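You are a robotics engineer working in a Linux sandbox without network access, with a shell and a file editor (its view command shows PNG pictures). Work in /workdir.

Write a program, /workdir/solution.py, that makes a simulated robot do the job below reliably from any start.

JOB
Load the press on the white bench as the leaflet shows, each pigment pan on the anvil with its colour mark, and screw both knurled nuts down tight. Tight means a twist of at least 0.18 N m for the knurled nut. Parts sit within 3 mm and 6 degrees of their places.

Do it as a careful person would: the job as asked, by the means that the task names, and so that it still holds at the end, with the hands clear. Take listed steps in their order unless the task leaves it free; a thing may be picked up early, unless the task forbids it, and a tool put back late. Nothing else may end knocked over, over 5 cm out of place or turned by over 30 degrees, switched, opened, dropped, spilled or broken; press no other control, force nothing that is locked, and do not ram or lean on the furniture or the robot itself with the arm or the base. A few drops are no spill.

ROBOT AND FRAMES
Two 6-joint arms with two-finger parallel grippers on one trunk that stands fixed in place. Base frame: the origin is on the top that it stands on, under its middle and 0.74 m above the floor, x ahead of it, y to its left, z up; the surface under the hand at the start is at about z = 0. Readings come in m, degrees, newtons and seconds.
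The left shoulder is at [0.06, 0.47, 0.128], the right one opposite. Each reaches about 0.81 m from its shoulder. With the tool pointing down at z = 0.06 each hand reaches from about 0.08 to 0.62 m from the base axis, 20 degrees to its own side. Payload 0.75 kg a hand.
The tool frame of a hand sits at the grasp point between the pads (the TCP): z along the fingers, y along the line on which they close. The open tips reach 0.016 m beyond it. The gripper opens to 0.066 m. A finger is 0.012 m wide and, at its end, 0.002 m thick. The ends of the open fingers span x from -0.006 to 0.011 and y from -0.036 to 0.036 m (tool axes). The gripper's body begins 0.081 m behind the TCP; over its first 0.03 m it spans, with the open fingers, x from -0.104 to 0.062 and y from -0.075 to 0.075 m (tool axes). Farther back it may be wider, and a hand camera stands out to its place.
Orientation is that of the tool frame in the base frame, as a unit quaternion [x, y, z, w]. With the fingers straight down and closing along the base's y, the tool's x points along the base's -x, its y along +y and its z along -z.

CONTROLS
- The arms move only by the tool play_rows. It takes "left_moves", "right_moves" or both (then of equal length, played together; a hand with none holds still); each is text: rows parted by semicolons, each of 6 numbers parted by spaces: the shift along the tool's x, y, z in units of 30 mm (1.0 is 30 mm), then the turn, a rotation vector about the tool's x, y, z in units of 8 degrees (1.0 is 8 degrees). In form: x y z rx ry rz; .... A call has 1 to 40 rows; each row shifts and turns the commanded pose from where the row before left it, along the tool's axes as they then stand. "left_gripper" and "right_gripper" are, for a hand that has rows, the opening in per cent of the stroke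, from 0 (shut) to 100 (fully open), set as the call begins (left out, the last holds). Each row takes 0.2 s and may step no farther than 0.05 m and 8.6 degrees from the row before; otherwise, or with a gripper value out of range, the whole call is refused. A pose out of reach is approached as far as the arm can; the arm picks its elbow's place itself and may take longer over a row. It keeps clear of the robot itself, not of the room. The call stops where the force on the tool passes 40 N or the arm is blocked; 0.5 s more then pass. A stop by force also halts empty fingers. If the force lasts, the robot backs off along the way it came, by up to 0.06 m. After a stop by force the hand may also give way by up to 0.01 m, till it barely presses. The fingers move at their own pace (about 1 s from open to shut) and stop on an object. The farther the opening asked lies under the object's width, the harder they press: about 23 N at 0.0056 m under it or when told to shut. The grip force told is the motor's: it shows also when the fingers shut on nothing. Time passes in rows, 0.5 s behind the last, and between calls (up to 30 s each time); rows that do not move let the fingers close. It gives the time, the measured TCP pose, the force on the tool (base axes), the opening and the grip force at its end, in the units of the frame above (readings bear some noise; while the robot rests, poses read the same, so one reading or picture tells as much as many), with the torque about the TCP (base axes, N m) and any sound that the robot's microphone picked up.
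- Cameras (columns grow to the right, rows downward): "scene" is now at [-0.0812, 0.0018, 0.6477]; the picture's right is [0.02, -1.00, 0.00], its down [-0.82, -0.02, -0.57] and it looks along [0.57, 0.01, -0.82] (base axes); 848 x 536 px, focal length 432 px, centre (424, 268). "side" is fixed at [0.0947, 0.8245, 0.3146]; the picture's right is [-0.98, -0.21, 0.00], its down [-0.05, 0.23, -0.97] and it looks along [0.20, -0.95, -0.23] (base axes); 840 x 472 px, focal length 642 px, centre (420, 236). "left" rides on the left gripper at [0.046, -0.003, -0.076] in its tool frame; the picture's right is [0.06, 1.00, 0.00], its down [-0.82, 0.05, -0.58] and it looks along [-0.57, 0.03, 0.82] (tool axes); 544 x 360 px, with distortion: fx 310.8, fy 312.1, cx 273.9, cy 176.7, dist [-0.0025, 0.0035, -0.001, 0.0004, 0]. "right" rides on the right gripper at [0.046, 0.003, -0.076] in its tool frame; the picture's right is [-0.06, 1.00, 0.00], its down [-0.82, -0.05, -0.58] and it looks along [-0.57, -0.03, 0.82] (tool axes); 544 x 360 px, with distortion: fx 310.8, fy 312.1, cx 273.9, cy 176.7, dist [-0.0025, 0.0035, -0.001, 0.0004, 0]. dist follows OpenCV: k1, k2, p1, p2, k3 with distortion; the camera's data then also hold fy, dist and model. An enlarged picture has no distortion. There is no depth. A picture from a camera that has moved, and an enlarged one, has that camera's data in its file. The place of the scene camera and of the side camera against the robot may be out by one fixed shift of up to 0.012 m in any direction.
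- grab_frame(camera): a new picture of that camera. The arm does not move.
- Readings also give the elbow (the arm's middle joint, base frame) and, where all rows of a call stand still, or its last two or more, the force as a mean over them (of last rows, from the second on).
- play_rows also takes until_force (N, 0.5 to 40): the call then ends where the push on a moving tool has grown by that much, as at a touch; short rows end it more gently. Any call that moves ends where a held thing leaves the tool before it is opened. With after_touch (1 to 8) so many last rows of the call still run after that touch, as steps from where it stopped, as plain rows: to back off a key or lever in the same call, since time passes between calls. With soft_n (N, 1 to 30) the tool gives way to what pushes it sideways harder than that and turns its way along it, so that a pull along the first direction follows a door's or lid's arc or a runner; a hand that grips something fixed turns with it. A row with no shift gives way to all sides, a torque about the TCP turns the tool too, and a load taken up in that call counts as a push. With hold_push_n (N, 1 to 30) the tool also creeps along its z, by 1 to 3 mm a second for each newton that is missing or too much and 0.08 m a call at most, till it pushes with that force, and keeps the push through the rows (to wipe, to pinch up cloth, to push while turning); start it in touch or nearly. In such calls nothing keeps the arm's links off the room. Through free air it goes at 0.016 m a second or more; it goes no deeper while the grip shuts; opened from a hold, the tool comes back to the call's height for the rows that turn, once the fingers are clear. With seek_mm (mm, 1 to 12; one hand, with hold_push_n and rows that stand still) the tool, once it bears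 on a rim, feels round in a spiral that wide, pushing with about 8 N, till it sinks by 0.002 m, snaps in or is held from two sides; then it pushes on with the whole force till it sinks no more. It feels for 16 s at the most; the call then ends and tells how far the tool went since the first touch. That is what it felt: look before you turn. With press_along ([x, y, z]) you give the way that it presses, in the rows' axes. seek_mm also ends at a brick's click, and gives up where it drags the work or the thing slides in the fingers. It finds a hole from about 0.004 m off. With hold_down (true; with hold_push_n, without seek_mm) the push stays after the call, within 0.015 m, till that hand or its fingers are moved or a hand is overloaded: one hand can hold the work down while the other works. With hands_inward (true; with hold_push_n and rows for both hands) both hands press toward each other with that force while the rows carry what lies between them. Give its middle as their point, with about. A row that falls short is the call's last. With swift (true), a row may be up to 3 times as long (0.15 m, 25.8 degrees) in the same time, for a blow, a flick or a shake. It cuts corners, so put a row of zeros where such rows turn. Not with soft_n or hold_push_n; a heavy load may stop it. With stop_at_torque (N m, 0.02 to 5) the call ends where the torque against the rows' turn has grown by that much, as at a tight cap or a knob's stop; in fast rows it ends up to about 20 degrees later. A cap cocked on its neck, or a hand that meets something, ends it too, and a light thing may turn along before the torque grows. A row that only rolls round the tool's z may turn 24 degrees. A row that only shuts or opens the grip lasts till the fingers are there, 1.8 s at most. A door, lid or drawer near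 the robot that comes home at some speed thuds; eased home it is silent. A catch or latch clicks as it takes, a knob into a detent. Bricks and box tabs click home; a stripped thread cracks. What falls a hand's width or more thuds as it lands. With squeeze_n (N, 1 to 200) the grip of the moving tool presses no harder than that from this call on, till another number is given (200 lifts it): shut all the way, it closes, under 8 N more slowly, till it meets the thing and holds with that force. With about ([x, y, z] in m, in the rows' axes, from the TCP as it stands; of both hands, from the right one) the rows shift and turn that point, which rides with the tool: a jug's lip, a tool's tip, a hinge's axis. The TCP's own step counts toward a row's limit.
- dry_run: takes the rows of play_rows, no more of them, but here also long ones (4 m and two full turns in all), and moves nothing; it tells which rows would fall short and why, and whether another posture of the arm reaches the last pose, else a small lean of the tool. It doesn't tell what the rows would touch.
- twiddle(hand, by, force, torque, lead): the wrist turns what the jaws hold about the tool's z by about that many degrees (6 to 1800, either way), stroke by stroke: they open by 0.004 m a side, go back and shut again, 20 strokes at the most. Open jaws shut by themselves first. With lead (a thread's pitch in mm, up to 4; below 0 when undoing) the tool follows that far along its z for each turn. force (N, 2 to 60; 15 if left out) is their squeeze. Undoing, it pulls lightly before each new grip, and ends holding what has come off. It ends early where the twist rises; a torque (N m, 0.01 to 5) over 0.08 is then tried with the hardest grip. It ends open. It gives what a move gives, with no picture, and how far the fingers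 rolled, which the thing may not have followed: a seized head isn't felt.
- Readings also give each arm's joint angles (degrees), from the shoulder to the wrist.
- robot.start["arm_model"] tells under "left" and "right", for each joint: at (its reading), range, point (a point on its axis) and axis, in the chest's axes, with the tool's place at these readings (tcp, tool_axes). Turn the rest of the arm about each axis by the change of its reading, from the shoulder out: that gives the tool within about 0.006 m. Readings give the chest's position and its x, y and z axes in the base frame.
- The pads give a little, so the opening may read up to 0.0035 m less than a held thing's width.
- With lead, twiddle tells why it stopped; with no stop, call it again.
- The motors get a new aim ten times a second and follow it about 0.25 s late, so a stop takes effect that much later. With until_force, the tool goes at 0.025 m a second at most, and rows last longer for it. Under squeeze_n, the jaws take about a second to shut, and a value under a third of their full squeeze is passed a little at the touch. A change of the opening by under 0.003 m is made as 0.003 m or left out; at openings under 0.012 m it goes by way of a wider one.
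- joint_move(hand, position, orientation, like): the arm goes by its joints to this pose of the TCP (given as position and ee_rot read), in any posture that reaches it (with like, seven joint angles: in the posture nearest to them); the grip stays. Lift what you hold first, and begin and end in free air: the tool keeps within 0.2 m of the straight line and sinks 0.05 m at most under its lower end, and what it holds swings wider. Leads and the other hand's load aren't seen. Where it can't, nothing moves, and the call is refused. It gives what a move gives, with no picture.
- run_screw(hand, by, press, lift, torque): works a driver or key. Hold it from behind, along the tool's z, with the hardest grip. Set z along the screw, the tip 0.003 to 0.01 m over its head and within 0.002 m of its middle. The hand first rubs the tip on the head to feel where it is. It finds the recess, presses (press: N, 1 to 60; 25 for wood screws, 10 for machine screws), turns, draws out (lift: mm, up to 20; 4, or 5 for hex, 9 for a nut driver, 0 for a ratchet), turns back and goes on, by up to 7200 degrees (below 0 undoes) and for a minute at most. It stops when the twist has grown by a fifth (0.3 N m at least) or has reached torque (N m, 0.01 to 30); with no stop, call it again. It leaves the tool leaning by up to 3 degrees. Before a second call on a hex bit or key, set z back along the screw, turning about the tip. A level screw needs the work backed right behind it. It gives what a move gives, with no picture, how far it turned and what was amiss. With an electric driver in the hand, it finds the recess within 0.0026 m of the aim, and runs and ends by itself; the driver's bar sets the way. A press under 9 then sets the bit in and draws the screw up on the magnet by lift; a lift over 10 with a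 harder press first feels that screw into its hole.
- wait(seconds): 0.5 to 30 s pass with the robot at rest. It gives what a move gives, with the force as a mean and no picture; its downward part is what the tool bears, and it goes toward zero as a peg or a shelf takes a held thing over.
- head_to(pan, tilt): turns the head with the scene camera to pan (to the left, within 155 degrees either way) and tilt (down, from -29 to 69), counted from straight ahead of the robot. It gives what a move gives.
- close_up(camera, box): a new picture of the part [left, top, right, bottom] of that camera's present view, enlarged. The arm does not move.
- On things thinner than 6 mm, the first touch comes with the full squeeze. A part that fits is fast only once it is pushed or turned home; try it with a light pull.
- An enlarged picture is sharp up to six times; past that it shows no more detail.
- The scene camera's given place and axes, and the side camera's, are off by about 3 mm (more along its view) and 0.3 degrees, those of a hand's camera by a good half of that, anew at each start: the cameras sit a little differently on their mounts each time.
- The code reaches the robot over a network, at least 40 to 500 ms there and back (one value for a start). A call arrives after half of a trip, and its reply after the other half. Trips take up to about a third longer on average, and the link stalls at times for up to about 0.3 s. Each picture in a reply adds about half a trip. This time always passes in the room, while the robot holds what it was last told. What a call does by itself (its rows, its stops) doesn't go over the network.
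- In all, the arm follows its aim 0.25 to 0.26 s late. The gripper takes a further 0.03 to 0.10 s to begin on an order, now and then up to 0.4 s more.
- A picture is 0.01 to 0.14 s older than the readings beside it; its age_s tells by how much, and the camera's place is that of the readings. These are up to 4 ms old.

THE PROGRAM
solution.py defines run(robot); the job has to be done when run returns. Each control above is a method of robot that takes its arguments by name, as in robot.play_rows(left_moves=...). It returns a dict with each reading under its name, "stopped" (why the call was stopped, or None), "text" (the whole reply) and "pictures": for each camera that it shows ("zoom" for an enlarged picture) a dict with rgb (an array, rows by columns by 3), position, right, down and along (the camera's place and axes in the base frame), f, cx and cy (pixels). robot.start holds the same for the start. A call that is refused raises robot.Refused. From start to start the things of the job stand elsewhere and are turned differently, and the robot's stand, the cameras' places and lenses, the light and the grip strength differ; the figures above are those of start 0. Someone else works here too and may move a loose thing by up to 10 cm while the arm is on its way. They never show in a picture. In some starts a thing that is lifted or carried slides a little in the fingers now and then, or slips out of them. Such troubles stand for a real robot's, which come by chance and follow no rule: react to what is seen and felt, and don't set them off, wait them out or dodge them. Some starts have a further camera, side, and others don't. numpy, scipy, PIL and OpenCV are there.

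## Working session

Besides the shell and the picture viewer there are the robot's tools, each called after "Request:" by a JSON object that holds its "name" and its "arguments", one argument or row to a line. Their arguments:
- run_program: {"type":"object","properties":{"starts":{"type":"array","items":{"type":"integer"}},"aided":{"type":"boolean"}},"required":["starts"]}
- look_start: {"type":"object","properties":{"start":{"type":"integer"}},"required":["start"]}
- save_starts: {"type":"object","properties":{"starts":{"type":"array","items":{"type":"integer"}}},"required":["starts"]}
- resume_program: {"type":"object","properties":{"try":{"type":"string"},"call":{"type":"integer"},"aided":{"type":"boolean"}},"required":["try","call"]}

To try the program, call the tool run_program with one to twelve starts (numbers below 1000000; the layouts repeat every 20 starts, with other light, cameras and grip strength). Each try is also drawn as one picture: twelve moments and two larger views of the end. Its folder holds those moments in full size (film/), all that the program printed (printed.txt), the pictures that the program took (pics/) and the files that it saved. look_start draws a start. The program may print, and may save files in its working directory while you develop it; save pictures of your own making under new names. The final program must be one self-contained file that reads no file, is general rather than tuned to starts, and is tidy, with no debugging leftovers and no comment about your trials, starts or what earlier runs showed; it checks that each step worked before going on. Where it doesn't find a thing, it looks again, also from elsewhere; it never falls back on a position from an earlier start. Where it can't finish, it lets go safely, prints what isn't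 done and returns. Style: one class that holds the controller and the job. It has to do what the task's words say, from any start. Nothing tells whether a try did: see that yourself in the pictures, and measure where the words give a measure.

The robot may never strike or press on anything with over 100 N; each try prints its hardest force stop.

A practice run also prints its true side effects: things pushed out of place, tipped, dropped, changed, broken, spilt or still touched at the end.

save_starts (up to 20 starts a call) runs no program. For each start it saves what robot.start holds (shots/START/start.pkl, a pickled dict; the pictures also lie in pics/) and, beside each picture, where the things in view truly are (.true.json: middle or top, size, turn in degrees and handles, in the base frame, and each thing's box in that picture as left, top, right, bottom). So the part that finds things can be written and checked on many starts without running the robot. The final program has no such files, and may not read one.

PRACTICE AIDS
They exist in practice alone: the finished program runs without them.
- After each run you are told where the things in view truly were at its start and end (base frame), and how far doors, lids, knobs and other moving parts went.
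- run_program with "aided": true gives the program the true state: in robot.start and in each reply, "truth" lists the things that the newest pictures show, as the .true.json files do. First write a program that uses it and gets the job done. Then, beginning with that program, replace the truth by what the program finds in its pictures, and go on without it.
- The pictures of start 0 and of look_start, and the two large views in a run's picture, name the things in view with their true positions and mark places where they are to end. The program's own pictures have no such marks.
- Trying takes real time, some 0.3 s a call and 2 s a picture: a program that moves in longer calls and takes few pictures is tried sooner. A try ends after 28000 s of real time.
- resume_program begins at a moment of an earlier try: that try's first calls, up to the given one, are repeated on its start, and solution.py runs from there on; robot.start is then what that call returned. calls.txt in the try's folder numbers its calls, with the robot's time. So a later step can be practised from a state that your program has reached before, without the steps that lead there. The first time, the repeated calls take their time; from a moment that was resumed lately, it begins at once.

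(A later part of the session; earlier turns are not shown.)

```bash
cd /workdir && cat dev/p3_vision.py dev/p4_hand.py
```

```text
# ---------------------------------------------------------------- pictures

GAMMA = 2.2
PLAY = np.array([0.9, 0.9, 0.005, 0.12])


def make_view(picture):
    """A picture with its lens, its stated pose and the channels, linear in light, in which edges are sought."""
    rgb = np.asarray(picture["rgb"], np.float32)
    light = 255 * (rgb / 255) ** GAMMA
    r, g, b = cv2.split(light)
    tint = norm(rgb - rgb.mean(2, keepdims=True), axis=2) * 1.5
    channels = cv2.merge([(r + g + b) / 3, (r - b) / 2, (2 * g - r - b) / 3.5, tint])
    level = 255 * (cv2.GaussianBlur(channels[..., 0], (0, 0), 1.5) / 255) ** (1 / GAMMA) + 2
    gain = cv2.merge([8 / np.sqrt(level) / (GAMMA * (level / 255) ** (GAMMA - 1))] * 3 + [8 / np.sqrt(level)])
    axes = np.array([picture["right"], picture["down"], picture["along"]], float).T
    return Record(rgb=rgb, channels=cv2.GaussianBlur(channels, (0, 0), 0.7), gain=gain, size=np.array(rgb.shape[1::-1]),
                  pose=rigid(Rotation.from_matrix(axes).as_matrix(), np.array(picture["position"]) * 1000),
                  focal=np.array([picture["f"], picture.get("fy", picture["f"])], float),
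                  centre=np.array([picture["cx"], picture["cy"]]) - 0.5,
                  lens=np.array(picture.get("dist", np.zeros(5)), float), free=np.ones(rgb.shape[:2], np.uint8))


def project(view, points):
    """Pixels of points in the camera's frame."""
    flat = np.clip(points[..., :2] / np.maximum(points[..., 2:], 1.0), -4, 4)
    x, y = flat[..., :1], flat[..., 1:]
    k1, k2, p1, p2, k3 = view.lens
    r = np.minimum(x * x + y * y, 1.5)
    flat = flat * (1 + r * (k1 + r * (k2 + r * k3))) + np.concatenate(
        [2 * p1 * x * y + p2 * (r + 2 * x * x), p1 * (r + 2 * y * y) + 2 * p2 * x * y], -1)
    return flat * view.focal + view.centre


def lookup(image, pixels):
    """Interpolated values of an image at a table of pixels."""
    pixels = np.asarray(pixels, np.float32)
    return cv2.remap(image, pixels[..., 0], pixels[..., 1], cv2.INTER_LINEAR, borderMode=cv2.BORDER_REPLICATE)


def in_sight(view, pixels):
    inside = (pixels > 2).all(-1) & (pixels < view.size - 3).all(-1)
    cells = np.clip(np.round(pixels), 0, view.size - 1).astype(int)
    return inside & (view.free[cells[..., 1], cells[..., 0]] > 0)


def mask_fingers(view, tool, opening):
    """Marks the pixels that the fingers cover; tool is their frame as the camera sees it."""
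    for side in (-1, 1):
        for hull in FINGER_HULLS:
            pixels = project(view, apply(tool, on_finger(hull, side, opening)))
            cv2.fillConvexPoly(view.free, cv2.convexHull(np.round(pixels).astype(np.int32)), 0)
    rim = int(view.focal[0] * 0.006) + 2
    view.free = cv2.erode(view.free, cv2.getStructuringElement(cv2.MORPH_ELLIPSE, (2 * rim + 1, 2 * rim + 1)))


def shown(body, edges, pose, covers):
    """The edge samples that neither the shape itself nor its covers hide from the camera."""
    keep = ~hidden(edges[:, :3], inv(pose)[:3, 3], body.solids, -0.2)
    for other, other_pose in covers:
        back = inv(other_pose)
        keep &= ~hidden(apply(back @ pose, edges[:, :3]), back[:3, 3], other.solids, 0.6)
    return edges[keep]


def traced(view, body, pose, covers=()):
    """The edge samples of a shape that should show, with their pixels and outward normals."""
    edges = shown(body, edges_seen_from(body, inv(pose)[:3, 3]), pose, covers)
    points = apply(pose, edges[:, :3])
    pixels = project(view, points)
    keep = (points[:, 2] > 15) & in_sight(view, pixels)
    edges, points, pixels = edges[keep], points[keep], pixels[keep]
    tangent = project(view, points + 0.05 * edges[:, 3:6] @ pose[:3, :3].T) - pixels
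    outward = project(view, points + 0.05 * edges[:, 6:9] @ pose[:3, :3].T) - pixels
    normals = np.c_[-tangent[:, 1], tangent[:, 0]] / (norm(tangent, axis=1, keepdims=True) + 1e-9)
    normals *= np.where((normals * outward).sum(1, keepdims=True) < 0, -1, 1)
    return Record(points=edges[:, :3], pixels=pixels, normals=normals, kinds=edges[:, 9].astype(int),
                  weights=edges[:, 10], pieces=edges[:, 12], depth=float(np.median(points[:, 2])) if len(points) else 1.0)


def contrast(change, kind):
    """Strength of an edge of the given kind from the channels' change in the outward direction."""
    if kind == ANY:
        return norm(change[..., :3], axis=-1)
    return np.maximum({BRIGHT: -change[..., 0], DARK: change[..., 0], TINT: -change[..., 3]}[kind], 0)


def edge_candidates(view, trace, reach):
    """Offsets and strengths of the four best edges along each sample's normal."""
    offsets = np.arange(-reach - 1, reach + 1.01, 0.5)
    across = trace.normals[:, ::-1] * (-1, 1)
    ray = trace.pixels[:, None] + offsets[:, None] * trace.normals[:, None]
    profile = sum(lookup(view.channels, ray + k * across[:, None]) for k in (-1.5, 0, 1.5)) / 3
    change, offsets = profile[:, 2:] - profile[:, :-2], offsets[1:-1]
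    strength, weighted = np.zeros((2,) + change.shape[:2])
    gain = lookup(view.gain, ray[:, 1:-1])
    for kind in set(trace.kinds):
        rows = trace.kinds == kind
        strength[rows], weighted[rows] = contrast(change[rows], kind), contrast(change[rows] * gain[rows], kind)
    before, middle, after = strength[:, :-2], strength[:, 1:-1], strength[:, 2:]
    peak = (middle >= before) & (middle > after) & in_sight(view, ray[:, 2:-2])
    place = offsets[1:-1] + 0.25 * (before - after) / np.minimum(before - 2 * middle + after, -1e-6)
    middle = np.where(peak, weighted[:, 1:-1], 0)
    best = np.argsort(-middle, axis=1)[:, :4]
    return np.take_along_axis(place, best, 1), np.take_along_axis(middle, best, 1)


def refine(view, body, start, prior, covariance, covers=(), blur=1.5):
    """Fits a shape to the edges, held loosely to the prior pose.

    Further unknowns let all edges lie a bit outward, and each loose piece shift, turn and swell by its play.
    """
    pieces = np.arange(body.edges[:, 12].max()) + 1
    pose, width, extras = start, None, np.zeros(1 + len(PLAY) * len(pieces))
    stiffness = np.diag(np.r_[np.zeros(7), np.tile(PLAY, len(pieces)) ** -2])
    stiffness[:6, :6] = inv(covariance)
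    for _ in range(12):
        trace = traced(view, body, pose, covers)
        seen = trace.weights.sum()
        if seen < 10:
            return Record(pose=pose, information=np.zeros((6, 6)), score=0.0, seen=seen, surprise=0.0)
        scale = view.focal[0] / trace.depth
        finest = np.hypot(0.8, 0.09 * scale)
        last = width is not None and width <= 1.02 * finest
        width = max(finest, blur * scale if width is None else width * 0.62)
        points = apply(pose, trace.points)
        pull = trace.normals * view.focal / points[:, 2:]
        pull = np.c_[pull, -(pull * points[:, :2]).sum(1) / points[:, 2]] @ pose[:3, :3]
        pull = np.c_[pull, np.cross(trace.points, pull), np.full(len(pull), scale)]
        jacobian = np.hstack([pull] + [pull[:, (0, 1, 5, 6)] * (trace.pieces == k)[:, None] for k in pieces])
        trace.pixels += trace.normals * (jacobian[:, 6:] @ extras)[:, None]
        offsets, strengths = edge_candidates(view, trace, np.ceil(2.5 * width + 1))
        presence = strengths ** 2 / (strengths ** 2 + 2.7 ** 2)
        noise = np.hypot(0.2, 0.04 * scale) * np.sqrt(max(1.0, seen / 16)) * max(1.0, width / 2.5)
        stiffness[6, 6] = np.hypot(0.3 / scale, 0.04) ** -2
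        step, away = np.zeros(len(stiffness)), np.r_[step_of(inv(prior) @ pose), extras]
        for _ in range(4):
            misses = offsets - (jacobian @ step)[:, None]
            votes = presence * np.sqrt(strengths / (strengths + 12)) * np.exp(-0.5 * (misses / width) ** 2)
            votes *= (trace.weights * np.sqrt(votes.max(1)) / (votes.sum(1) + 0.03))[:, None]
            normal = jacobian.T @ (jacobian * votes.sum(1)[:, None]) / noise ** 2
            step += np.linalg.solve(normal + stiffness,
                                    jacobian.T @ (votes * misses).sum(1) / noise ** 2 - stiffness @ (away + step))
        pose, extras = pose @ nudge(step[:6]), extras + step[6:]
        if last:
            break
    information = normal[:6, :6] - normal[:6, 6:] @ np.linalg.solve((normal + stiffness)[6:, 6:], normal[6:, :6])
    support = presence * (strengths / (strengths + 12)) ** 0.15 * np.exp(-0.5 * (misses / width) ** 2)
    away = np.r_[step_of(inv(prior) @ pose), 0, extras[1:]]
    return Record(pose=pose, information=information, score=trace.weights @ support.max(1) / seen, seen=seen,
                  surprise=away @ stiffness @ away)


def search(view, body, pose, radius, turns, count, covers=()):
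    """The best supported poses of a shape that is slid and turned in its own plane, with their support."""
    cell = (1.0 if body.round else 1.6) * (1.0 if radius < 60 else 1.4)
    half, rim = int(radius / cell) + 1, int(body.radius / cell) + 2
    steps = np.arange(-half - rim, half + rim + 1) * cell
    grid = np.stack(np.meshgrid(steps, steps, [0.0]), -1)[:, :, 0]
    blur = 0.5 * cell * view.focal[0] / max(norm(pose[:3, 3]), 60)
    smooth, gains = cv2.GaussianBlur(view.channels, (0, 0), blur), 1 / cv2.GaussianBlur(1 / view.gain, (0, 0), 2 * blur)

    @cache
    def slopes(level):
        points = apply(pose, grid + (0, 0, level))
        pixels = project(view, points)
        flat, visible = lookup(smooth, pixels), in_sight(view, pixels) & (points[..., 2] > 15)
        gain = lookup(gains, pixels) * visible[..., None]
        return [cv2.Sobel(flat, -1, *axis, scale=0.125) * gain for axis in ((1, 0), (0, 1))]

    @cache
    def support(level, kind, sector):
        (gx, gy), a, b = slopes(level), cos(sector * np.pi / 12), sin(sector * np.pi / 12)
        strength = np.maximum(contrast(a * gx + b * gy, kind) - 0.7 * contrast(a * gy - b * gx, ANY), 0)
        return strength / (strength + 6)

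    edges = shown(body, level_edges(body, inv(pose)[:3, 3]), pose, covers)
    edges = edges[::max(1, len(edges) // 110)]
    best, best_turn = np.zeros((2, 2 * half + 1, 2 * half + 1), np.float32)
    for turn in turns:
        cells = np.round(apply(standing(yaw=turn), edges[:, :3])[:, :2] / cell).astype(int) + rim
        sectors = np.round((np.arctan2(edges[:, 7], edges[:, 6]) + turn) * 12 / np.pi).astype(int)
        votes = np.zeros_like(best)
        for (x, y), sector, (level, kind, weight) in zip(cells, sectors, edges[:, (2, 9, 10)].tolist()):
            layer = support(round(level), int(kind), sector % (12 if kind == ANY else 24))
            votes += weight * layer[y:y + len(votes), x:x + len(votes)]
        votes = cv2.GaussianBlur(votes, (0, 0), 0.7) - 0.6 * cv2.GaussianBlur(votes, (0, 0), 4)
        best_turn[votes > best] = turn
        best = np.maximum(best, votes)
    peaks = np.argwhere((best >= cv2.dilate(best, np.ones((7, 7)))) & (best > 0))
    peaks = sorted(peaks, key=lambda p: -best[p[0], p[1]])[:count]
    return [(best[y, x], pose @ standing((x - half) * cell, (y - half) * cell, 0, best_turn[y, x])) for y, x in peaks]


def fit(view, body, pose, covariance, covers=()):
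    """Pose of a shape in the camera's frame, given a guess and its covariance."""
    sigma = np.sqrt(np.diag(covariance))
    starts = []
    if not body.solids:
        starts = [pose @ standing(*np.multiply(way, sigma[:3])) for way in product((-1, 1), repeat=3)]
    elif sigma[:2].max() > 0.8:
        turns = (0,) if body.round or sigma[5] < 0.01 else np.linspace(-2, 2, 7) * sigma[5]
        for rise in (0,) if sigma[2] < 2.0 else (-1.5, 0, 1.5):
            starts += search(view, body, pose @ standing(z=rise * sigma[2]), 3.5 * sigma[:2].max() + 2, turns, 2, covers)
        starts = [start for _, start in sorted(starts, key=lambda item: -item[0])[:4]]
    fits = [refine(view, body, start, pose, covariance, covers, 1.0 if body.round else 1.5) for start in [pose] + starts]
    best = max(fits, key=lambda f: f.score * f.seen ** 0.5 * np.exp(-f.surprise / 120))
    again = refine(view, body, best.pose, pose, covariance, covers, 0.5)
    return again if again.score > 0.97 * best.score else best


def doubt(view, body, pose):
    """Covariance of what blur, glare and the coarse shape add to a fitted pose."""
    distance = norm(pose[:3, 3]) + 1
    blur = 0.3 * distance / view.focal[0] + 0.02
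    share = blur / min(body.radius, 40)
    ray = np.r_[pose[:3, 3] @ pose[:3, :3], 0, 0, 0]
    return spread(0.6 * blur, 0.6 * blur, (200 if body.round else 50) * share, 30 * share) + np.outer(ray, ray) * (1.6 * share) ** 2


def colour_at(view, pose, points):
    """Median colour of some points of a shape, and how much their brightness varies."""
    rgb = lookup(view.rgb, project(view, apply(pose, points))[None])[0]
    low, middle, high = np.percentile(rgb.sum(1), (10, 50, 90))
    return np.median(rgb, 0), (high - low) / (middle + 30)


def hue_of(colour):
    r, g, b = colour
    return np.arctan2(np.sqrt(3) * (g - b), 2 * r - g - b)


def shades(colour, mottle):
    """The descriptions that suit a colour, which is given as a share of the bench's white."""
    strong, plain = colour.max() > 1.45 * colour.min() + 0.04, mottle < 0.33
    suits = {"tinted": strong and plain, "brass": strong and not plain and colour[2] < 0.5 * colour[1],
             "light": not strong and plain and colour.mean() > 0.3, "dark": not strong and colour.mean() < 0.36}
    return [name for name in suits if suits[name]]


# ---------------------------------------------------------------- the arm and the hand

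FULL_OPENING = 66.0
EASY_BEND, LEAST_BEND = 36.0, 25.0
LIFT = np.array([0.3, 1, 1, -2])
UP, DOWN = np.sign(LIFT), -np.sign(LIFT)


def arm_links(model, chest):
    shoulder, elbow, wrist = np.array(model["point"])[[1, 3, 5]] * 1000
    return Record(shoulder=shoulder + chest, upper=norm(elbow - shoulder), fore=norm(wrist - elbow),
                  hand=norm(np.array(model["tcp"]) * 1000 - wrist))


def wrist_from_shoulder(links, tool):
    return tool[:3, 3] - links.hand * tool[:3, 2] - links.shoulder


def posture(links, tool):
    """Bend of the elbow, pitch and roll of the wrist in degrees; the bend is 0 beyond reach."""
    ray = wrist_from_shoulder(links, tool)
    bend = np.arccos(np.clip((ray @ ray - links.upper ** 2 - links.fore ** 2) / (2 * links.upper * links.fore), -1, 1))
    dip = np.arctan2(links.upper * sin(bend), links.fore + links.upper * cos(bend))
    forearm = turned(np.array([-ray[1], ray[0], 0]) / norm(ray[:2]) * dip) @ ray / norm(ray)
    x, y, z = forearm @ tool[:3, :3]
    return np.degrees([bend, np.arctan2(np.hypot(x, y), z), np.arctan2(-y, -x)])


def within_reach(links, tool, bend):
    """The pose, drawn towards the shoulder as far as is needed to keep the elbow bent."""
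    ray = wrist_from_shoulder(links, tool)
    longest = links.upper ** 2 + links.fore ** 2 + 2 * links.upper * links.fore * cos(np.radians(bend))
    excess = max(0.0, 1 - np.sqrt(max(longest - ray[2] ** 2, 1.0)) / norm(ray[:2]))
    return shifted(tool, -excess * ray * (1, 1, 0))


def joint_angles(links, tool):
    """The angles of base, shoulder, elbow and wrist in degrees, counted leftward and upward."""
    ray, bend = wrist_from_shoulder(links, tool), np.radians(posture(links, tool)[0])
    shoulder = np.arctan2(ray[2], norm(ray[:2])) + np.arctan2(links.fore * sin(bend), links.upper + links.fore * cos(bend))
    pitch = np.arctan2(tool[2, 2], tool[:2, 2] @ ray[:2] / norm(ray[:2]))
    return np.degrees([np.arctan2(ray[1], ray[0]), shoulder, -bend, pitch - shoulder + bend])


def swing(links, tool, turns):
    """The pose after these four joints have turned by so many degrees."""
    base, shoulder = np.radians(joint_angles(links, tool)[:2])
    across = np.array([sin(base), -cos(base), 0])
    elbow = links.upper * np.array([cos(shoulder) * cos(base), cos(shoulder) * sin(base), sin(shoulder)])
    joints = ((0, np.array([0, 0, 1])), (0, across), (elbow, across), (wrist_from_shoulder(links, tool), across))
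    for (point, axis), turn in reversed(list(zip(joints, np.radians(turns)))):
        centre = links.shoulder + point
        tool = rigid(turned(turn * axis), centre) @ shifted(tool, -centre)
    return tool


def led(links, tool, ways, lift=0.0):
    """The command for a pose, or for a lift above it, that leads the joints against friction on their ways."""
    reach = norm(tool[:2, 3] - links.shoulder[:2])
    ahead, back = np.array([(0.2, 0.0055 * max(reach - 230, 0), 0.5, 0.0), (-0.15, -0.45, -0.2, -0.2)])
    lead = (ahead + back) / 2 + ways * (ahead - back) / 2
    return swing(links, tool, lead + np.degrees(lift / (reach + 260)) * LIFT)


def bearing(links, position):
    return np.arctan2(position[1] - links.shoulder[1], position[0] - links.shoulder[0])


def swivel(links, tool):
    """How far the hand is turned about the vertical from the arm's own direction."""
    return wrapped(np.arctan2(-tool[0, 1], tool[1, 1]) - bearing(links, tool[:3, 3]))


def swung(links, start, end, stride):
    """Poses from start to end that keep a held thing upright and do not wind the wrist up."""
    swivels = np.array([swivel(links, start), swivel(links, end)])
    headings = swivels + [bearing(links, start[:3, 3]), bearing(links, end[:3, 3])]
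    first, last = (standing(yaw=-yaw) @ rigid(pose[:3, :3]) for yaw, pose in zip(headings, (start, end)))
    lean = rotvec_of(inv(first) @ last)
    count = int(max(norm(end[:3, 3] - start[:3, 3]) / stride,
                    (abs(headings[1] - headings[0]) + norm(lean)) / np.radians(7))) + 1
    poses = []
    for share in np.arange(1, count + 1) / count:
        position = start[:3, 3] + share * (end[:3, 3] - start[:3, 3])
        yaw = bearing(links, position) + np.interp(share, (0, 1), swivels)
        poses.append(standing(*position, yaw) @ first @ rigid(turned(share * lean)))
    return poses


def straight(start, end, stride):
    twist = twist_between(start, end)
    count = int(max(norm(twist[:3]) / stride, norm(twist[3:]) / np.radians(7.5))) + 1
    return [moved(start, twist * k / count) for k in range(1, count + 1)]


def vantage(tool):
    """The pose drawn back, where the tool leans, so far that it points at what lay under it."""
    return shifted(tool, tool[:3, 2] * (1, 1, 0) * (tool[2, 3] - 55) / tool[2, 2])


def holding(height, lean):
    """Pose of the tool in the frame of a part whose axis meets the finger ends at that height."""
    turn = turned([0, -np.radians(lean), 0]) @ np.diag([-1.0, 1, -1])
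    return rigid(turn, (0, 0, height)) @ rigid(None, (-TIP_MIDDLE - np.clip(lean / 12, -2, 2), 0, -TIP_Z))


@cache
def hand_points(opening):
    """Points on those sides of the fingers, rail, camera and bracket that can meet something."""
    points = []
    for z in np.arange(TIP_Z, -66, -4.0):
        half, thick = (np.interp(-z, (-TIP_Z, 20, 36, 47, 66), sizes)
                       for sizes in ((5, 12.5, 17, 25, 26), (1.5, 17.5, 25, 34, 38)))
        xs, ys = np.linspace(-half, half, int(half / 3) + 2), np.linspace(0, thick, int(thick / 6) + 2)
        rim = [(x, y) for x in xs for y in ys if abs(x) == half or y in (0, thick)]
        points += [on_finger((TIP_MIDDLE + x, y, z), side, opening) for x, y in rim for side in (-1, 1)]
    for low, high, half, z in ((-26, 30, 75, -68), (34, 62, 14, -64), (-108, -30, 24, -95)):
        points += [(x, y, z) for x in np.linspace(low, high, (high - low) // 7 + 1)
                   for y in np.linspace(-half, half, half // 4 + 1)]
    return np.array(points)
```

```bash
cd /workdir && sed -n 1,480p dev/p5_class.py
```

```text
# ---------------------------------------------------------------- the job

def part(name, width, grip, foot, entry, release, seat, slack, leeway, shade, face):
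    """Heights: of the finger ends on the part, then of its foot as supplied, on entering, when let go and seated."""
    return Record(name=name, width=width, grip=grip, foot=foot, entry=entry, release=release, seat=seat,
                  slack=slack, leeway=leeway, shade=shade, face=face)


def disc(z, radii):
    return np.vstack([ring(0, z, radius, 12)[:, :3] for radius in radii])


def corners(half, low, high):
    return [(x, y, z) for x in (-half, half) for y in (-half, half) for z in (low, high)]


def strip(z):
    return np.array([(x, y, z) for x in (-66, -30, -20, 20, 30, 66) for y in (-7, 0, 7)])


PARTS = {
    "press": part("press", 72, 0, 0, 0, 0, 0, 0, 0, "dark", strip(BASE_TOP) + (0, 25, 0)),
    "plate": part("guide plate", 36, 1.0, 13, 92, 48, 48, 0.5, 3.0, "tinted", strip(6)),
    "bar": part("pressure bar", 24, 2.0, 13, 92, 66, 66, 0.5, 3.0, "light", strip(10)),
    "collar": part("collar", 38, 13.0, 4, 26, 14, 14, 0.7, 3.0, "light", disc(22, (17,))),
    "pan": part("pan", 26, 1.0, 13, 22, 22, 22, 0.5, 2.1, "tinted", disc(4, (3, 6, 9))),
    "plunger": part("plunger", 12, 13.0, 4, 36, 33, 33, 0.6, 2.9, "brass", disc(8, (0, 5, 9))),
    "tile": part("tile", 25, 3.8, 10, 36, 33, 26, 0.7, 3.8, "light", disc(7, (3, 6, 9))),
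    "nut": part("knurled nut", 28.5, 5.0, 4, 92, 84, 84, 0.45, 3.6, "dark", disc(15, (7, 9, 11))),
}
STEPS = ([(kind, x) for kind in ("pan", "collar", "tile", "plunger") for x in ANVILS]
         + [("plate", 0.0), ("bar", 0.0)] + [(kind, x) for x in POSTS for kind in ("nut", "tighten")]
         + [("tighten", POSTS[0])])
SURVEY_STRIPS = ((60, 500), (-220, 240), (-520, -80))
TRUNK = shape([ring(0, 0, 1, 1)], [], [solid(0, 0, 60, 60), solid(0, 0, 700, 35)], 700, 60)
SPARE_OPENING, TRAY_FLOOR = 11.0, 4.0
OFFSETS = ((0, 0), (0, 0), (0, 1), (0, -1), (1, 0), (-1, 0))
SHIFTS = ((0, 0), (1.2, 0), (-1.2, 0), (0, 1), (0, -1), (2, 0.6), (-2, -0.6), (0, 0), (2, -0.6), (-2, 0.6), (1, 0), (-1, 0))
# What a match must have: score and visible edges at least, surprise at most.
EXPECTED, STRAYED, INCIDENTAL = (0.42, 20, 55), (0.48, 40, 55), (0.6, 50, 16)
NUT_SEAT, PITCH, TIGHT = 76.0, 1.25, 0.38


class Setback(Exception):
    """A step did not work out."""


class Lost(Setback):
    """A thing is not where it was."""

    def __init__(self, thing):
        super().__init__(f"the {thing.part.name} is not in sight")
        self.thing = thing


class PressLoader:
    """Keeps one joint estimate of the hands, cameras and things, and works through the leaflet with it."""

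    def __init__(self, robot):
        self.robot = robot
        self.frames, self.covariance = [], np.zeros((0, 0))
        self.things, self.press, self.marks, self.steps = [], None, {}, list(STEPS)
        self.shapes, self.nut_heights = dict(SHAPES), {}
        self.arms = [self.new_arm(name) for name in ("left", "right")]
        picture = robot.start["pictures"]["scene"]
        stated = make_view(picture).pose
        self.head = self.new_frame(stated, None, spread(7, 7, 0.35, 0.35), reading=stated)
        self.bench, self.heading, self.surveys, self.insertions = None, None, 0, 0

    def new_arm(self, name):
        start = self.robot.start
        reading = self.reading(start, name)
        arm = self.new_frame(reading, None, spread(5, 5, 2.5, 2.5), name=name, reading=reading, command=reading,
                             anchors=[], bias=np.zeros(6), opening=start[name + "_grip_width"] * 1000,
                             links=arm_links(start["arm_model"][name], np.array(start["chest position"]) * 1000),
                             held=None, parked=False, rising=False, wide=make_view(start["pictures"][name]))
        arm.camera = self.new_frame(inv(reading) @ arm.wide.pose, arm, spread(2, 2, 0.3, 0.3))
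        return arm

    # ------------------------------------------------------------ the estimate

    def new_frame(self, pose, parent, covariance, **more):
        frame = Record(pose=pose, parent=parent, cells=slice(len(self.covariance), len(self.covariance) + 6), **more)
        self.frames.append(frame)
        self.covariance = np.pad(self.covariance, (0, 6))
        self.loosen(frame, covariance)
        return frame

    def loosen(self, frame, covariance):
        self.covariance[frame.cells, frame.cells] += covariance

    def attach(self, frame, parent, pose, covariance):
        """Makes a frame ride on a parent from now on; the covariance is given in the frame's own axes."""
        frame.parent, frame.pose = parent, pose
        self.covariance[frame.cells], self.covariance[:, frame.cells] = 0, 0
        axes = np.kron(np.eye(2), pose[:3, :3])
        self.loosen(frame, axes @ covariance @ axes.T)

    def equate(self, frame, source):
        """Gives a frame the pose and the very same error as another one."""
        frame.pose, frame.reading = source.pose, source.reading
        self.covariance[frame.cells] = self.covariance[source.cells]
        self.covariance[:, frame.cells] = self.covariance[:, source.cells]

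    def recall(self, arm):
        """An arm's error goes with its posture, so it is much as it was for the nearest earlier picture."""
        def apart(anchor):
            gone = twist_between(anchor.reading, reading)
            return 0.012 * norm(gone[:3]) + 0.025 * np.degrees(norm(gone[3:]))

        reading, anchor = arm.reading, None
        if arm.anchors:
            anchor = min(arm.anchors, key=apart)
            self.equate(arm, anchor)
            self.follow(arm, reading)
            shift = min(0.15 + apart(anchor), 3)
            self.loosen(arm, spread(shift, 0.7 * shift, 0.29 * shift, 0.2 * shift))
        if anchor is None or apart(anchor) > 0.4:
            anchor = self.new_frame(arm.pose, None, 0)
            arm.anchors.append(anchor)
        self.equate(anchor, arm)

    def where(self, frame):
        return np.eye(4) if frame is None else self.where(frame.parent) @ frame.pose

    def relation(self, camera, frame):
        """The frame as the camera should see it, with that pose's derivative and covariance."""
        pose = self.where(frame)
        slope = np.zeros((6, len(self.covariance)))
        for link, sign in ((frame, 1), (camera, -1)):
            while link is not None:
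                axes = pose[:3, :3].T @ self.where(link.parent)[:3, :3]
                lever = (inv(pose) @ self.where(link))[:3, 3]
                slope[:, link.cells] += sign * np.block([[axes, np.cross(lever, axes.T).T], [0 * axes, axes]])
                link = link.parent
        return inv(self.where(camera)) @ pose, slope, slope @ self.covariance @ slope.T

    def covers(self, camera, thing):
        """The other things that may hide some of this one, as the camera sees them."""
        back = inv(self.where(camera))
        centre = (back @ self.where(thing))[:3, 3]
        found = self.nuts_on(back @ thing.pose) if thing is self.press else []
        for other in self.things:
            pose = back @ self.where(other)
            apart = norm(np.cross(pose[:3, 3], centre)) / norm(centre)
            if other is not thing and apart < other.body.radius + other.body.height + thing.body.radius + 20:
                found.append((other.body, pose))
        return found

    def nuts_on(self, press_pose):
        return [(SHAPES["nut"], press_pose @ standing(slot, 0, self.nut_height(slot))) for slot in self.nut_heights]

    def observe(self, camera, view, frame, body, covers=(), demands=EXPECTED):
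        """Matches a shape in a picture; a good match corrects the whole estimate."""
        guess, slope, covariance = self.relation(camera, frame)
        covariance += doubt(view, body, guess)
        found = fit(view, body, guess, covariance, covers)
        if found.score < demands[0] or found.seen < demands[1] or found.surprise > demands[2]:
            return False
        gain = self.covariance @ slope.T @ inv(covariance)
        change = gain @ step_of(inv(guess) @ found.pose)
        self.covariance -= gain @ (covariance - inv(inv(covariance) + found.information)) @ gain.T
        self.covariance = (self.covariance + self.covariance.T) / 2
        for each in self.frames:
            each.pose = moved(each.pose, change[each.cells])
        return True

    def sees(self, camera, view, thing, demands=EXPECTED):
        return self.observe(camera, view, thing, thing.body, self.covers(camera, thing), demands)

    @staticmethod
    def follow(frame, reading):
        """Carries a frame along with its reading, whose error is taken to stay as it was."""
        frame.pose = rigid(frame.pose[:3, :3] @ frame.reading[:3, :3].T @ reading[:3, :3],
                           frame.pose[:3, 3] + reading[:3, 3] - frame.reading[:3, 3])
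        frame.reading = reading

    # ------------------------------------------------------------ moving

    @staticmethod
    def reading(reply, name):
        return rigid(Rotation.from_quat(reply[name + "_ee_rot"]).as_matrix(), np.array(reply[name + "_position"]) * 1000)

    def note(self, reply):
        for arm in self.arms:
            self.follow(arm, self.reading(reply, arm.name))
            arm.opening = reply[arm.name + "_grip_width"] * 1000
            arm.twist = -np.dot(reply[arm.name + "_ft_torque"], arm.reading[:3, 2])
        return reply

    @staticmethod
    def as_read(arm, pose):
        """What the arm would read with its hand truly at that pose."""
        return rigid(arm.reading[:3, :3] @ arm.pose[:3, :3].T @ pose[:3, :3],
                     pose[:3, 3] + arm.reading[:3, 3] - arm.pose[:3, 3])

    def play(self, arm, commands, opening=None, **options):
        """Plays commanded poses as rows; tells whether all of them ran."""
        poses = [arm.command]
        for command in commands:
            poses += straight(poses[-1], command, 45)
        rows = [step_of(inv(a) @ b) / np.repeat([30, np.radians(8)], 3) for a, b in zip(poses, poses[1:])]
        if opening is not None:
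            options[arm.name + "_gripper"] = float(np.clip(100 * opening / FULL_OPENING, 0, 100))
        arm.parked = False
        for first in range(0, len(rows), 40):
            options[arm.name + "_moves"] = ";".join(" ".join(f"{v:.5f}" for v in row) for row in rows[first:first + 40])
            reply = self.note(self.robot.play_rows(**options))
            if reply["stopped"] or any("out of reach" in key for key in reply):
                arm.command, arm.bias = arm.reading, np.zeros(6)
                return False
        arm.command = poses[-1]
        return True

    def move(self, arm, poses, opening=None, **options):
        """Takes the hand through true poses; tells whether it got through."""
        return self.play(arm, self.commands_for(arm, poses + poses[-1:]), opening, **options)

    def commands_for(self, arm, poses):
        commands, last = [], arm.pose
        for pose in poses:
            climb = pose[2, 3] - last[2, 3]
            if abs(climb) > 0.9 and (climb > 0) != arm.rising:
                arm.rising = climb > 0
                commands.append(led(arm.links, self.aim(arm, last), UP if arm.rising else DOWN))
            commands.append(led(arm.links, self.aim(arm, pose), UP if arm.rising else DOWN))
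            last = pose
        return commands

    def aim(self, arm, pose):
        return moved(within_reach(arm.links, self.as_read(arm, pose), LEAST_BEND), arm.bias)

    def approach(self, arm, goal, lift=12.0):
        """Comes to a pose from above, so that the joints' friction acts alike each time."""
        height = arm.pose[2, 3] - goal[2, 3]
        poses = [raised(goal, h) for h in np.arange(height, lift + 5, -12)]
        if norm(arm.pose[:2, 3] - goal[:2, 3]) > 6:
            top = raised(arm.pose, max(0, lift - height))
            poses = [top] + straight(top, raised(goal, max(height, lift)), 15) + poses
        commands, aim = self.commands_for(arm, poses), self.aim(arm, goal)
        commands += [led(arm.links, aim, UP, lift)] * 2
        commands += [led(arm.links, aim, DOWN, share * lift) for share in (0.95, 0.65, 0.4, 0.2, 0.08, 0, 0)]
        arm.rising = False
        self.play(arm, commands)

    def set_grip(self, arm, opening):
        self.play(arm, [arm.command] * 3, opening)

    def comfortable(self, arm, pose):
        read = self.as_read(arm, pose)
        return shifted(pose, (within_reach(arm.links, read, EASY_BEND - 3) - read)[:3, 3])

    def route(self, arm, goal):
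        """Up, across and down, high enough to clear the press where it lies near the way."""
        start, floor = arm.pose, 70.0
        hang = TIP_Z + (arm.held.part.grip + 3 if arm.held else 0)
        if self.press is None:
            floor = 150.0
        else:
            way = np.linspace(start[:3, 3], goal[:3, 3], 30) * (1, 1, 0)
            nearest = distance_to(apply(inv(self.press.pose), way), self.press.body.solids).min()
            if nearest < (125 if arm.held and not arm.held.body.round else 90):
                floor = POST_TOP + (28 if ("bar", 0.0) in self.steps else 40)
        level = max(start[2, 3], goal[2, 3], floor + hang)
        first, last = raised(start, level - start[2, 3]), raised(goal, level - goal[2, 3])
        stride = 22 if arm.held else 35
        poses = (straight(start, first, 15) + [first] + swung(arm.links, first, last, stride) + [last]
                 + straight(last, goal, 15))
        return [self.comfortable(arm, pose) for pose in poses]

    def travel(self, arm, goal, opening=None):
        for _ in range(4):
            arm.command, arm.bias = moved(arm.command, -0.3 * arm.bias), np.zeros(6)
            arrived = self.move(arm, self.route(arm, goal), opening)
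            self.check_hold(arm)
            if arrived:
                return
        raise Setback(f"the {arm.name} arm is stopped on its way")

    def park(self, arm):
        if not arm.parked:
            side = np.sign(arm.links.shoulder[1])
            grip = inv(arm.held.pose) if arm.held else holding(0, 0)
            self.travel(arm, standing(260, 390 * side, 225, -0.38 * side) @ grip)
            arm.parked = True

    def park_others(self, arm):
        for other in self.arms:
            if other is not arm:
                self.park(other)

    @staticmethod
    def miss(arm, goal):
        """What the finger ends lack to their goal, as a twist."""
        tip = rigid(None, (TIP_MIDDLE, 0, TIP_Z))
        return twist_between(arm.pose @ tip, goal @ tip)

    def correct(self, arm, goal, gains):
        limits = np.repeat([15, 0.08], 3)
        arm.bias = np.clip(arm.bias + gains * twist_between(arm.pose, goal), -limits, limits)

    def settle(self, arm, goal, sideways, upward, yaw=2.0, tries=15):
        """Approaches a pose again and again, each time allowing for the last miss."""
        pressed = 0
        for attempt in range(tries):
            self.approach(arm, goal)
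            self.check_hold(arm)
            miss, gain = self.miss(arm, goal), max(0.9 - 0.25 * attempt, 0.35)
            worst = max(norm(miss[:2]) / sideways, abs(miss[2]) / upward,
                        np.degrees(norm(miss[3:5])) / 1.2, np.degrees(abs(miss[5])) / yaw)
            if worst < 1 + 0.13 * max(0, attempt - 4):
                return
            if miss[2] < -max(upward, 1.5) and pressed > 4:
                raise Setback(f"the {arm.name} hand is held up")
            pressed = pressed - gain * miss[2] if miss[2] < -max(upward, 1.5) else 0
            self.correct(arm, goal, gain)
        if worst > 3:
            raise Setback(f"the {arm.name} hand does not come to its place")

    def lower(self, arm, goal, stride, push=6.0, steering=0.4):
        """Goes down to a pose in short steps until it is there or held up; gives the height that is left."""
        level = height = -self.miss(arm, goal)[2]
        while height > 0.4 and height - level < (2.5 if height < 1.5 else push):
            self.correct(arm, raised(goal, height), steering * np.array([1, 1, 0, 1, 1, 1]))
            step = min(stride, max(height, 1.0))
            level -= step
            if not self.move(arm, [raised(goal, level + step / 2), raised(goal, level)]):
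                return -self.miss(arm, goal)[2]
            height = -self.miss(arm, goal)[2]
        return height

    def rise(self, arm, height, opening=None):
        top = raised(arm.pose, height)
        self.move(arm, [self.comfortable(arm, pose) for pose in straight(arm.pose, top, 8)], opening)

    # ------------------------------------------------------------ looking

    def enlarged(self, name, wide, camera, points):
        """A close-up of the part of the present view that holds these points."""
        pixels = project(wide, apply(inv(self.where(camera)), points))
        low, high = np.clip(pixels.min(0), 0, wide.size - 40), np.clip(pixels.max(0), 40, wide.size)
        box = [int(v) for v in np.r_[low, np.maximum(high, low + 40)]]
        return make_view(self.robot.close_up(camera=name, box=box)["pictures"]["zoom"])

    def photograph(self, arm, points=None):
        self.recall(arm)
        if points is not None:
            return self.enlarged(arm.name, arm.wide, arm.camera, points)
        arm.wide = make_view(self.robot.grab_frame(camera=arm.name)["pictures"][arm.name])
        return arm.wide

    def hand_view(self, arm, points=None):
        view = self.photograph(arm, points)
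        mask_fingers(view, inv(arm.camera.pose), arm.opening)
        return view

    def find_fingers(self, arm):
        """Finds how the camera sits on the hand, from the dark fingers against the brightest of several backgrounds."""
        start, brightest = arm.pose, 0
        for count, turn in enumerate((0, 40, -40, 80, -80)):
            self.travel(arm, standing(*start[:3, 3], np.radians(turn)) @ rigid(start[:3, :3]))
            picture = self.robot.grab_frame(camera=arm.name)["pictures"][arm.name]
            brightest = np.maximum(brightest, picture["rgb"])
            view, fingers = make_view(dict(picture, rgb=brightest)), fingers_shape(arm.opening)
            if count > 1 and self.observe(arm.camera, view, arm, fingers, (), (1.0 - 0.1 * count, 50, 60)):
                return
        raise Setback(f"the {arm.name} camera does not show its fingers")

    def close_view(self, arm, thing):
        """An enlarged picture of a round thing, or else a whole one."""
        if not thing.body.round:
            return self.hand_view(arm)
        return self.hand_view(arm, apply(self.where(thing), corners(thing.body.radius + 7, 0, thing.body.height)))

    def shows(self, arm, view, thing):
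        """Whether so much of a thing should be in a picture that it cannot be missed."""
        pose = self.relation(arm.camera, thing)[0]
        return traced(view, thing.body, pose, self.covers(arm.camera, thing)).weights.sum() > 45

    def look(self, arm, thing):
        """Measures a thing and the things around it from the hand's camera."""
        view = self.hand_view(arm)
        if not self.sees(arm.camera, view, thing) and (thing is not self.press or self.shows(arm, view, thing)):
            self.loosen(thing, spread(6, 2, 0, 3))
            self.loosen(arm, spread(1.5, 1.5, 0.7, 0.7))
            demands = STRAYED if thing is self.press else EXPECTED
            if not (self.sees(arm.camera, view, thing, demands)
                    or self.sees(arm.camera, self.close_view(arm, thing), thing, demands)):
                raise Lost(thing)
        self.look_around(arm, view, thing)

    def look_around(self, arm, view, thing):
        eye = self.where(arm.camera)[:3, 3]
        for other in sorted(self.things, key=lambda t: norm(self.where(t)[:3, 3] - eye))[:8]:
            if other is not thing and other.parent is None:
                self.sees(arm.camera, view, other, INCIDENTAL)

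    def look_closely(self, arm, thing):
        if not self.sees(arm.camera, self.close_view(arm, thing), thing):
            self.look(arm, thing)

    def measure_held(self, arm):
        """Measures how the thing sits in the fingers, in which it may have slid; tells whether all seems well."""
        view = self.close_view(arm, arm.held)
        for shift, turn in ((0.5, 1.0), (3, 8)):
            self.loosen(arm.held, np.diag(np.r_[shift, 0.05, shift, np.radians([0.2, turn, 0.1])] ** 2))
            if self.sees(arm.camera, view, arm.held) or not self.shows(arm, view, arm.held):
                return True
        return False

    def check_hold(self, arm):
        thing = arm.held
        if thing and arm.opening < 0.3 * thing.part.width:
            self.let_go(arm)
            raise Lost(thing)

    def sightings(self, camera, view, kind):
        """Everything in a picture that looks like a part of this kind, as its score, pose and colour."""
        body, expected, eye = self.shapes[kind], PARTS[kind], self.where(camera)
        ray = eye[:3, :3] @ np.r_[(view.size / 2 - view.centre) / view.focal, 1]
        middle = eye[:3, 3] - ray * eye[2, 3] / ray[2]
        turns = (0,) if body.round else np.radians(np.arange(0, 360 if kind == "press" else 180, 2.5))
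        white = np.percentile(view.rgb.reshape(-1, 3), 85, axis=0)
        found = []
        for _, pose in search(view, body, inv(eye) @ standing(middle[0], middle[1], expected.foot), 290, turns,
                              7 if body.round else 2):
            for _ in range(2):
                covers = self.nuts_on(pose) if kind == "press" else ()
                match = refine(view, body, pose, pose, spread(3, 5, 1, 3), covers)
                pose = match.pose
            colour, mottle = colour_at(view, pose, expected.face)
            whole = match.seen / shown(body, level_edges(body, inv(pose)[:3, 3]), pose, covers)[:, 10].sum()
            suits = body is not SHAPES[kind] or expected.shade in shades(colour / white, mottle)
            if match.score > 0.45 and whole > 0.7 and suits:
                ray = (eye @ pose)[:3, 3] - eye[:3, 3]
                place = eye[:3, 3] + ray * (expected.foot - eye[2, 3]) / ray[2]
                found.append(Record(score=match.score * min(whole, 1), pose=standing(*place, yaw_of(eye @ pose)),
                                    colour=colour / white, view=view, camera=camera))
        return found

    def viewpoints(self):
        """Sets of pictures of the bench: first from the head, then from each hand."""
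        for arm in self.arms:
            self.park(arm)
        for pan, tilt in ((0, 58), (8, 63)):
            self.note(self.robot.head_to(pan=pan, tilt=tilt))
            wide = make_view(self.robot.grab_frame(camera="scene")["pictures"]["scene"])
            self.follow(self.head, wide.pose)
            self.bench = Record(view=wide, eye=self.head.pose)
            yield [(self.head, self.enlarged("scene", wide, self.head, [(x, y, 10) for x in (90, 520) for y in ys]))
                   for ys in SURVEY_STRIPS]
        for arm in [arm for arm in self.arms if not arm.held]:
            side = np.sign(arm.links.shoulder[1])
            for x, y in ((230, 330), (230, 150), (120, 230), (200, 20)):
                self.travel(arm, standing(x, y * side, 190, -0.3 * side) @ holding(0, -10), FULL_OPENING)
                yield [(arm.camera, self.hand_view(arm))]
            self.park(arm)

    def is_taken(self, kind, pose):
        """Whether a known thing already stands there."""
        points = apply(pose, [(0, 0, 0)] if SHAPES[kind].round else [(x, 0, 0) for x in (-70, 0, 70)])
        for thing in self.things:
            local = apply(inv(self.where(thing)), points)
            local[:, 2] = thing.body.solids[0].low + 1
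            if distance_to(local, thing.body.solids).max() < 3:
                return True
        return False

    def survey(self, needed):
        """Finds the press and all parts that are not known; a part of the needed kind must be among them."""
        self.surveys += 1
        for pictures in self.viewpoints():
            for kind in filter(self.lacking, PARTS):
                found = [each for camera, view in pictures for each in self.sightings(camera, view, kind)]
                for each in sorted(found, key=lambda s: -s.score):
                    if self.lacking(kind) and not self.is_taken(kind, each.pose):
                        self.adopt(kind, each)
            if not any(self.lacking(kind) for kind in PARTS):
```

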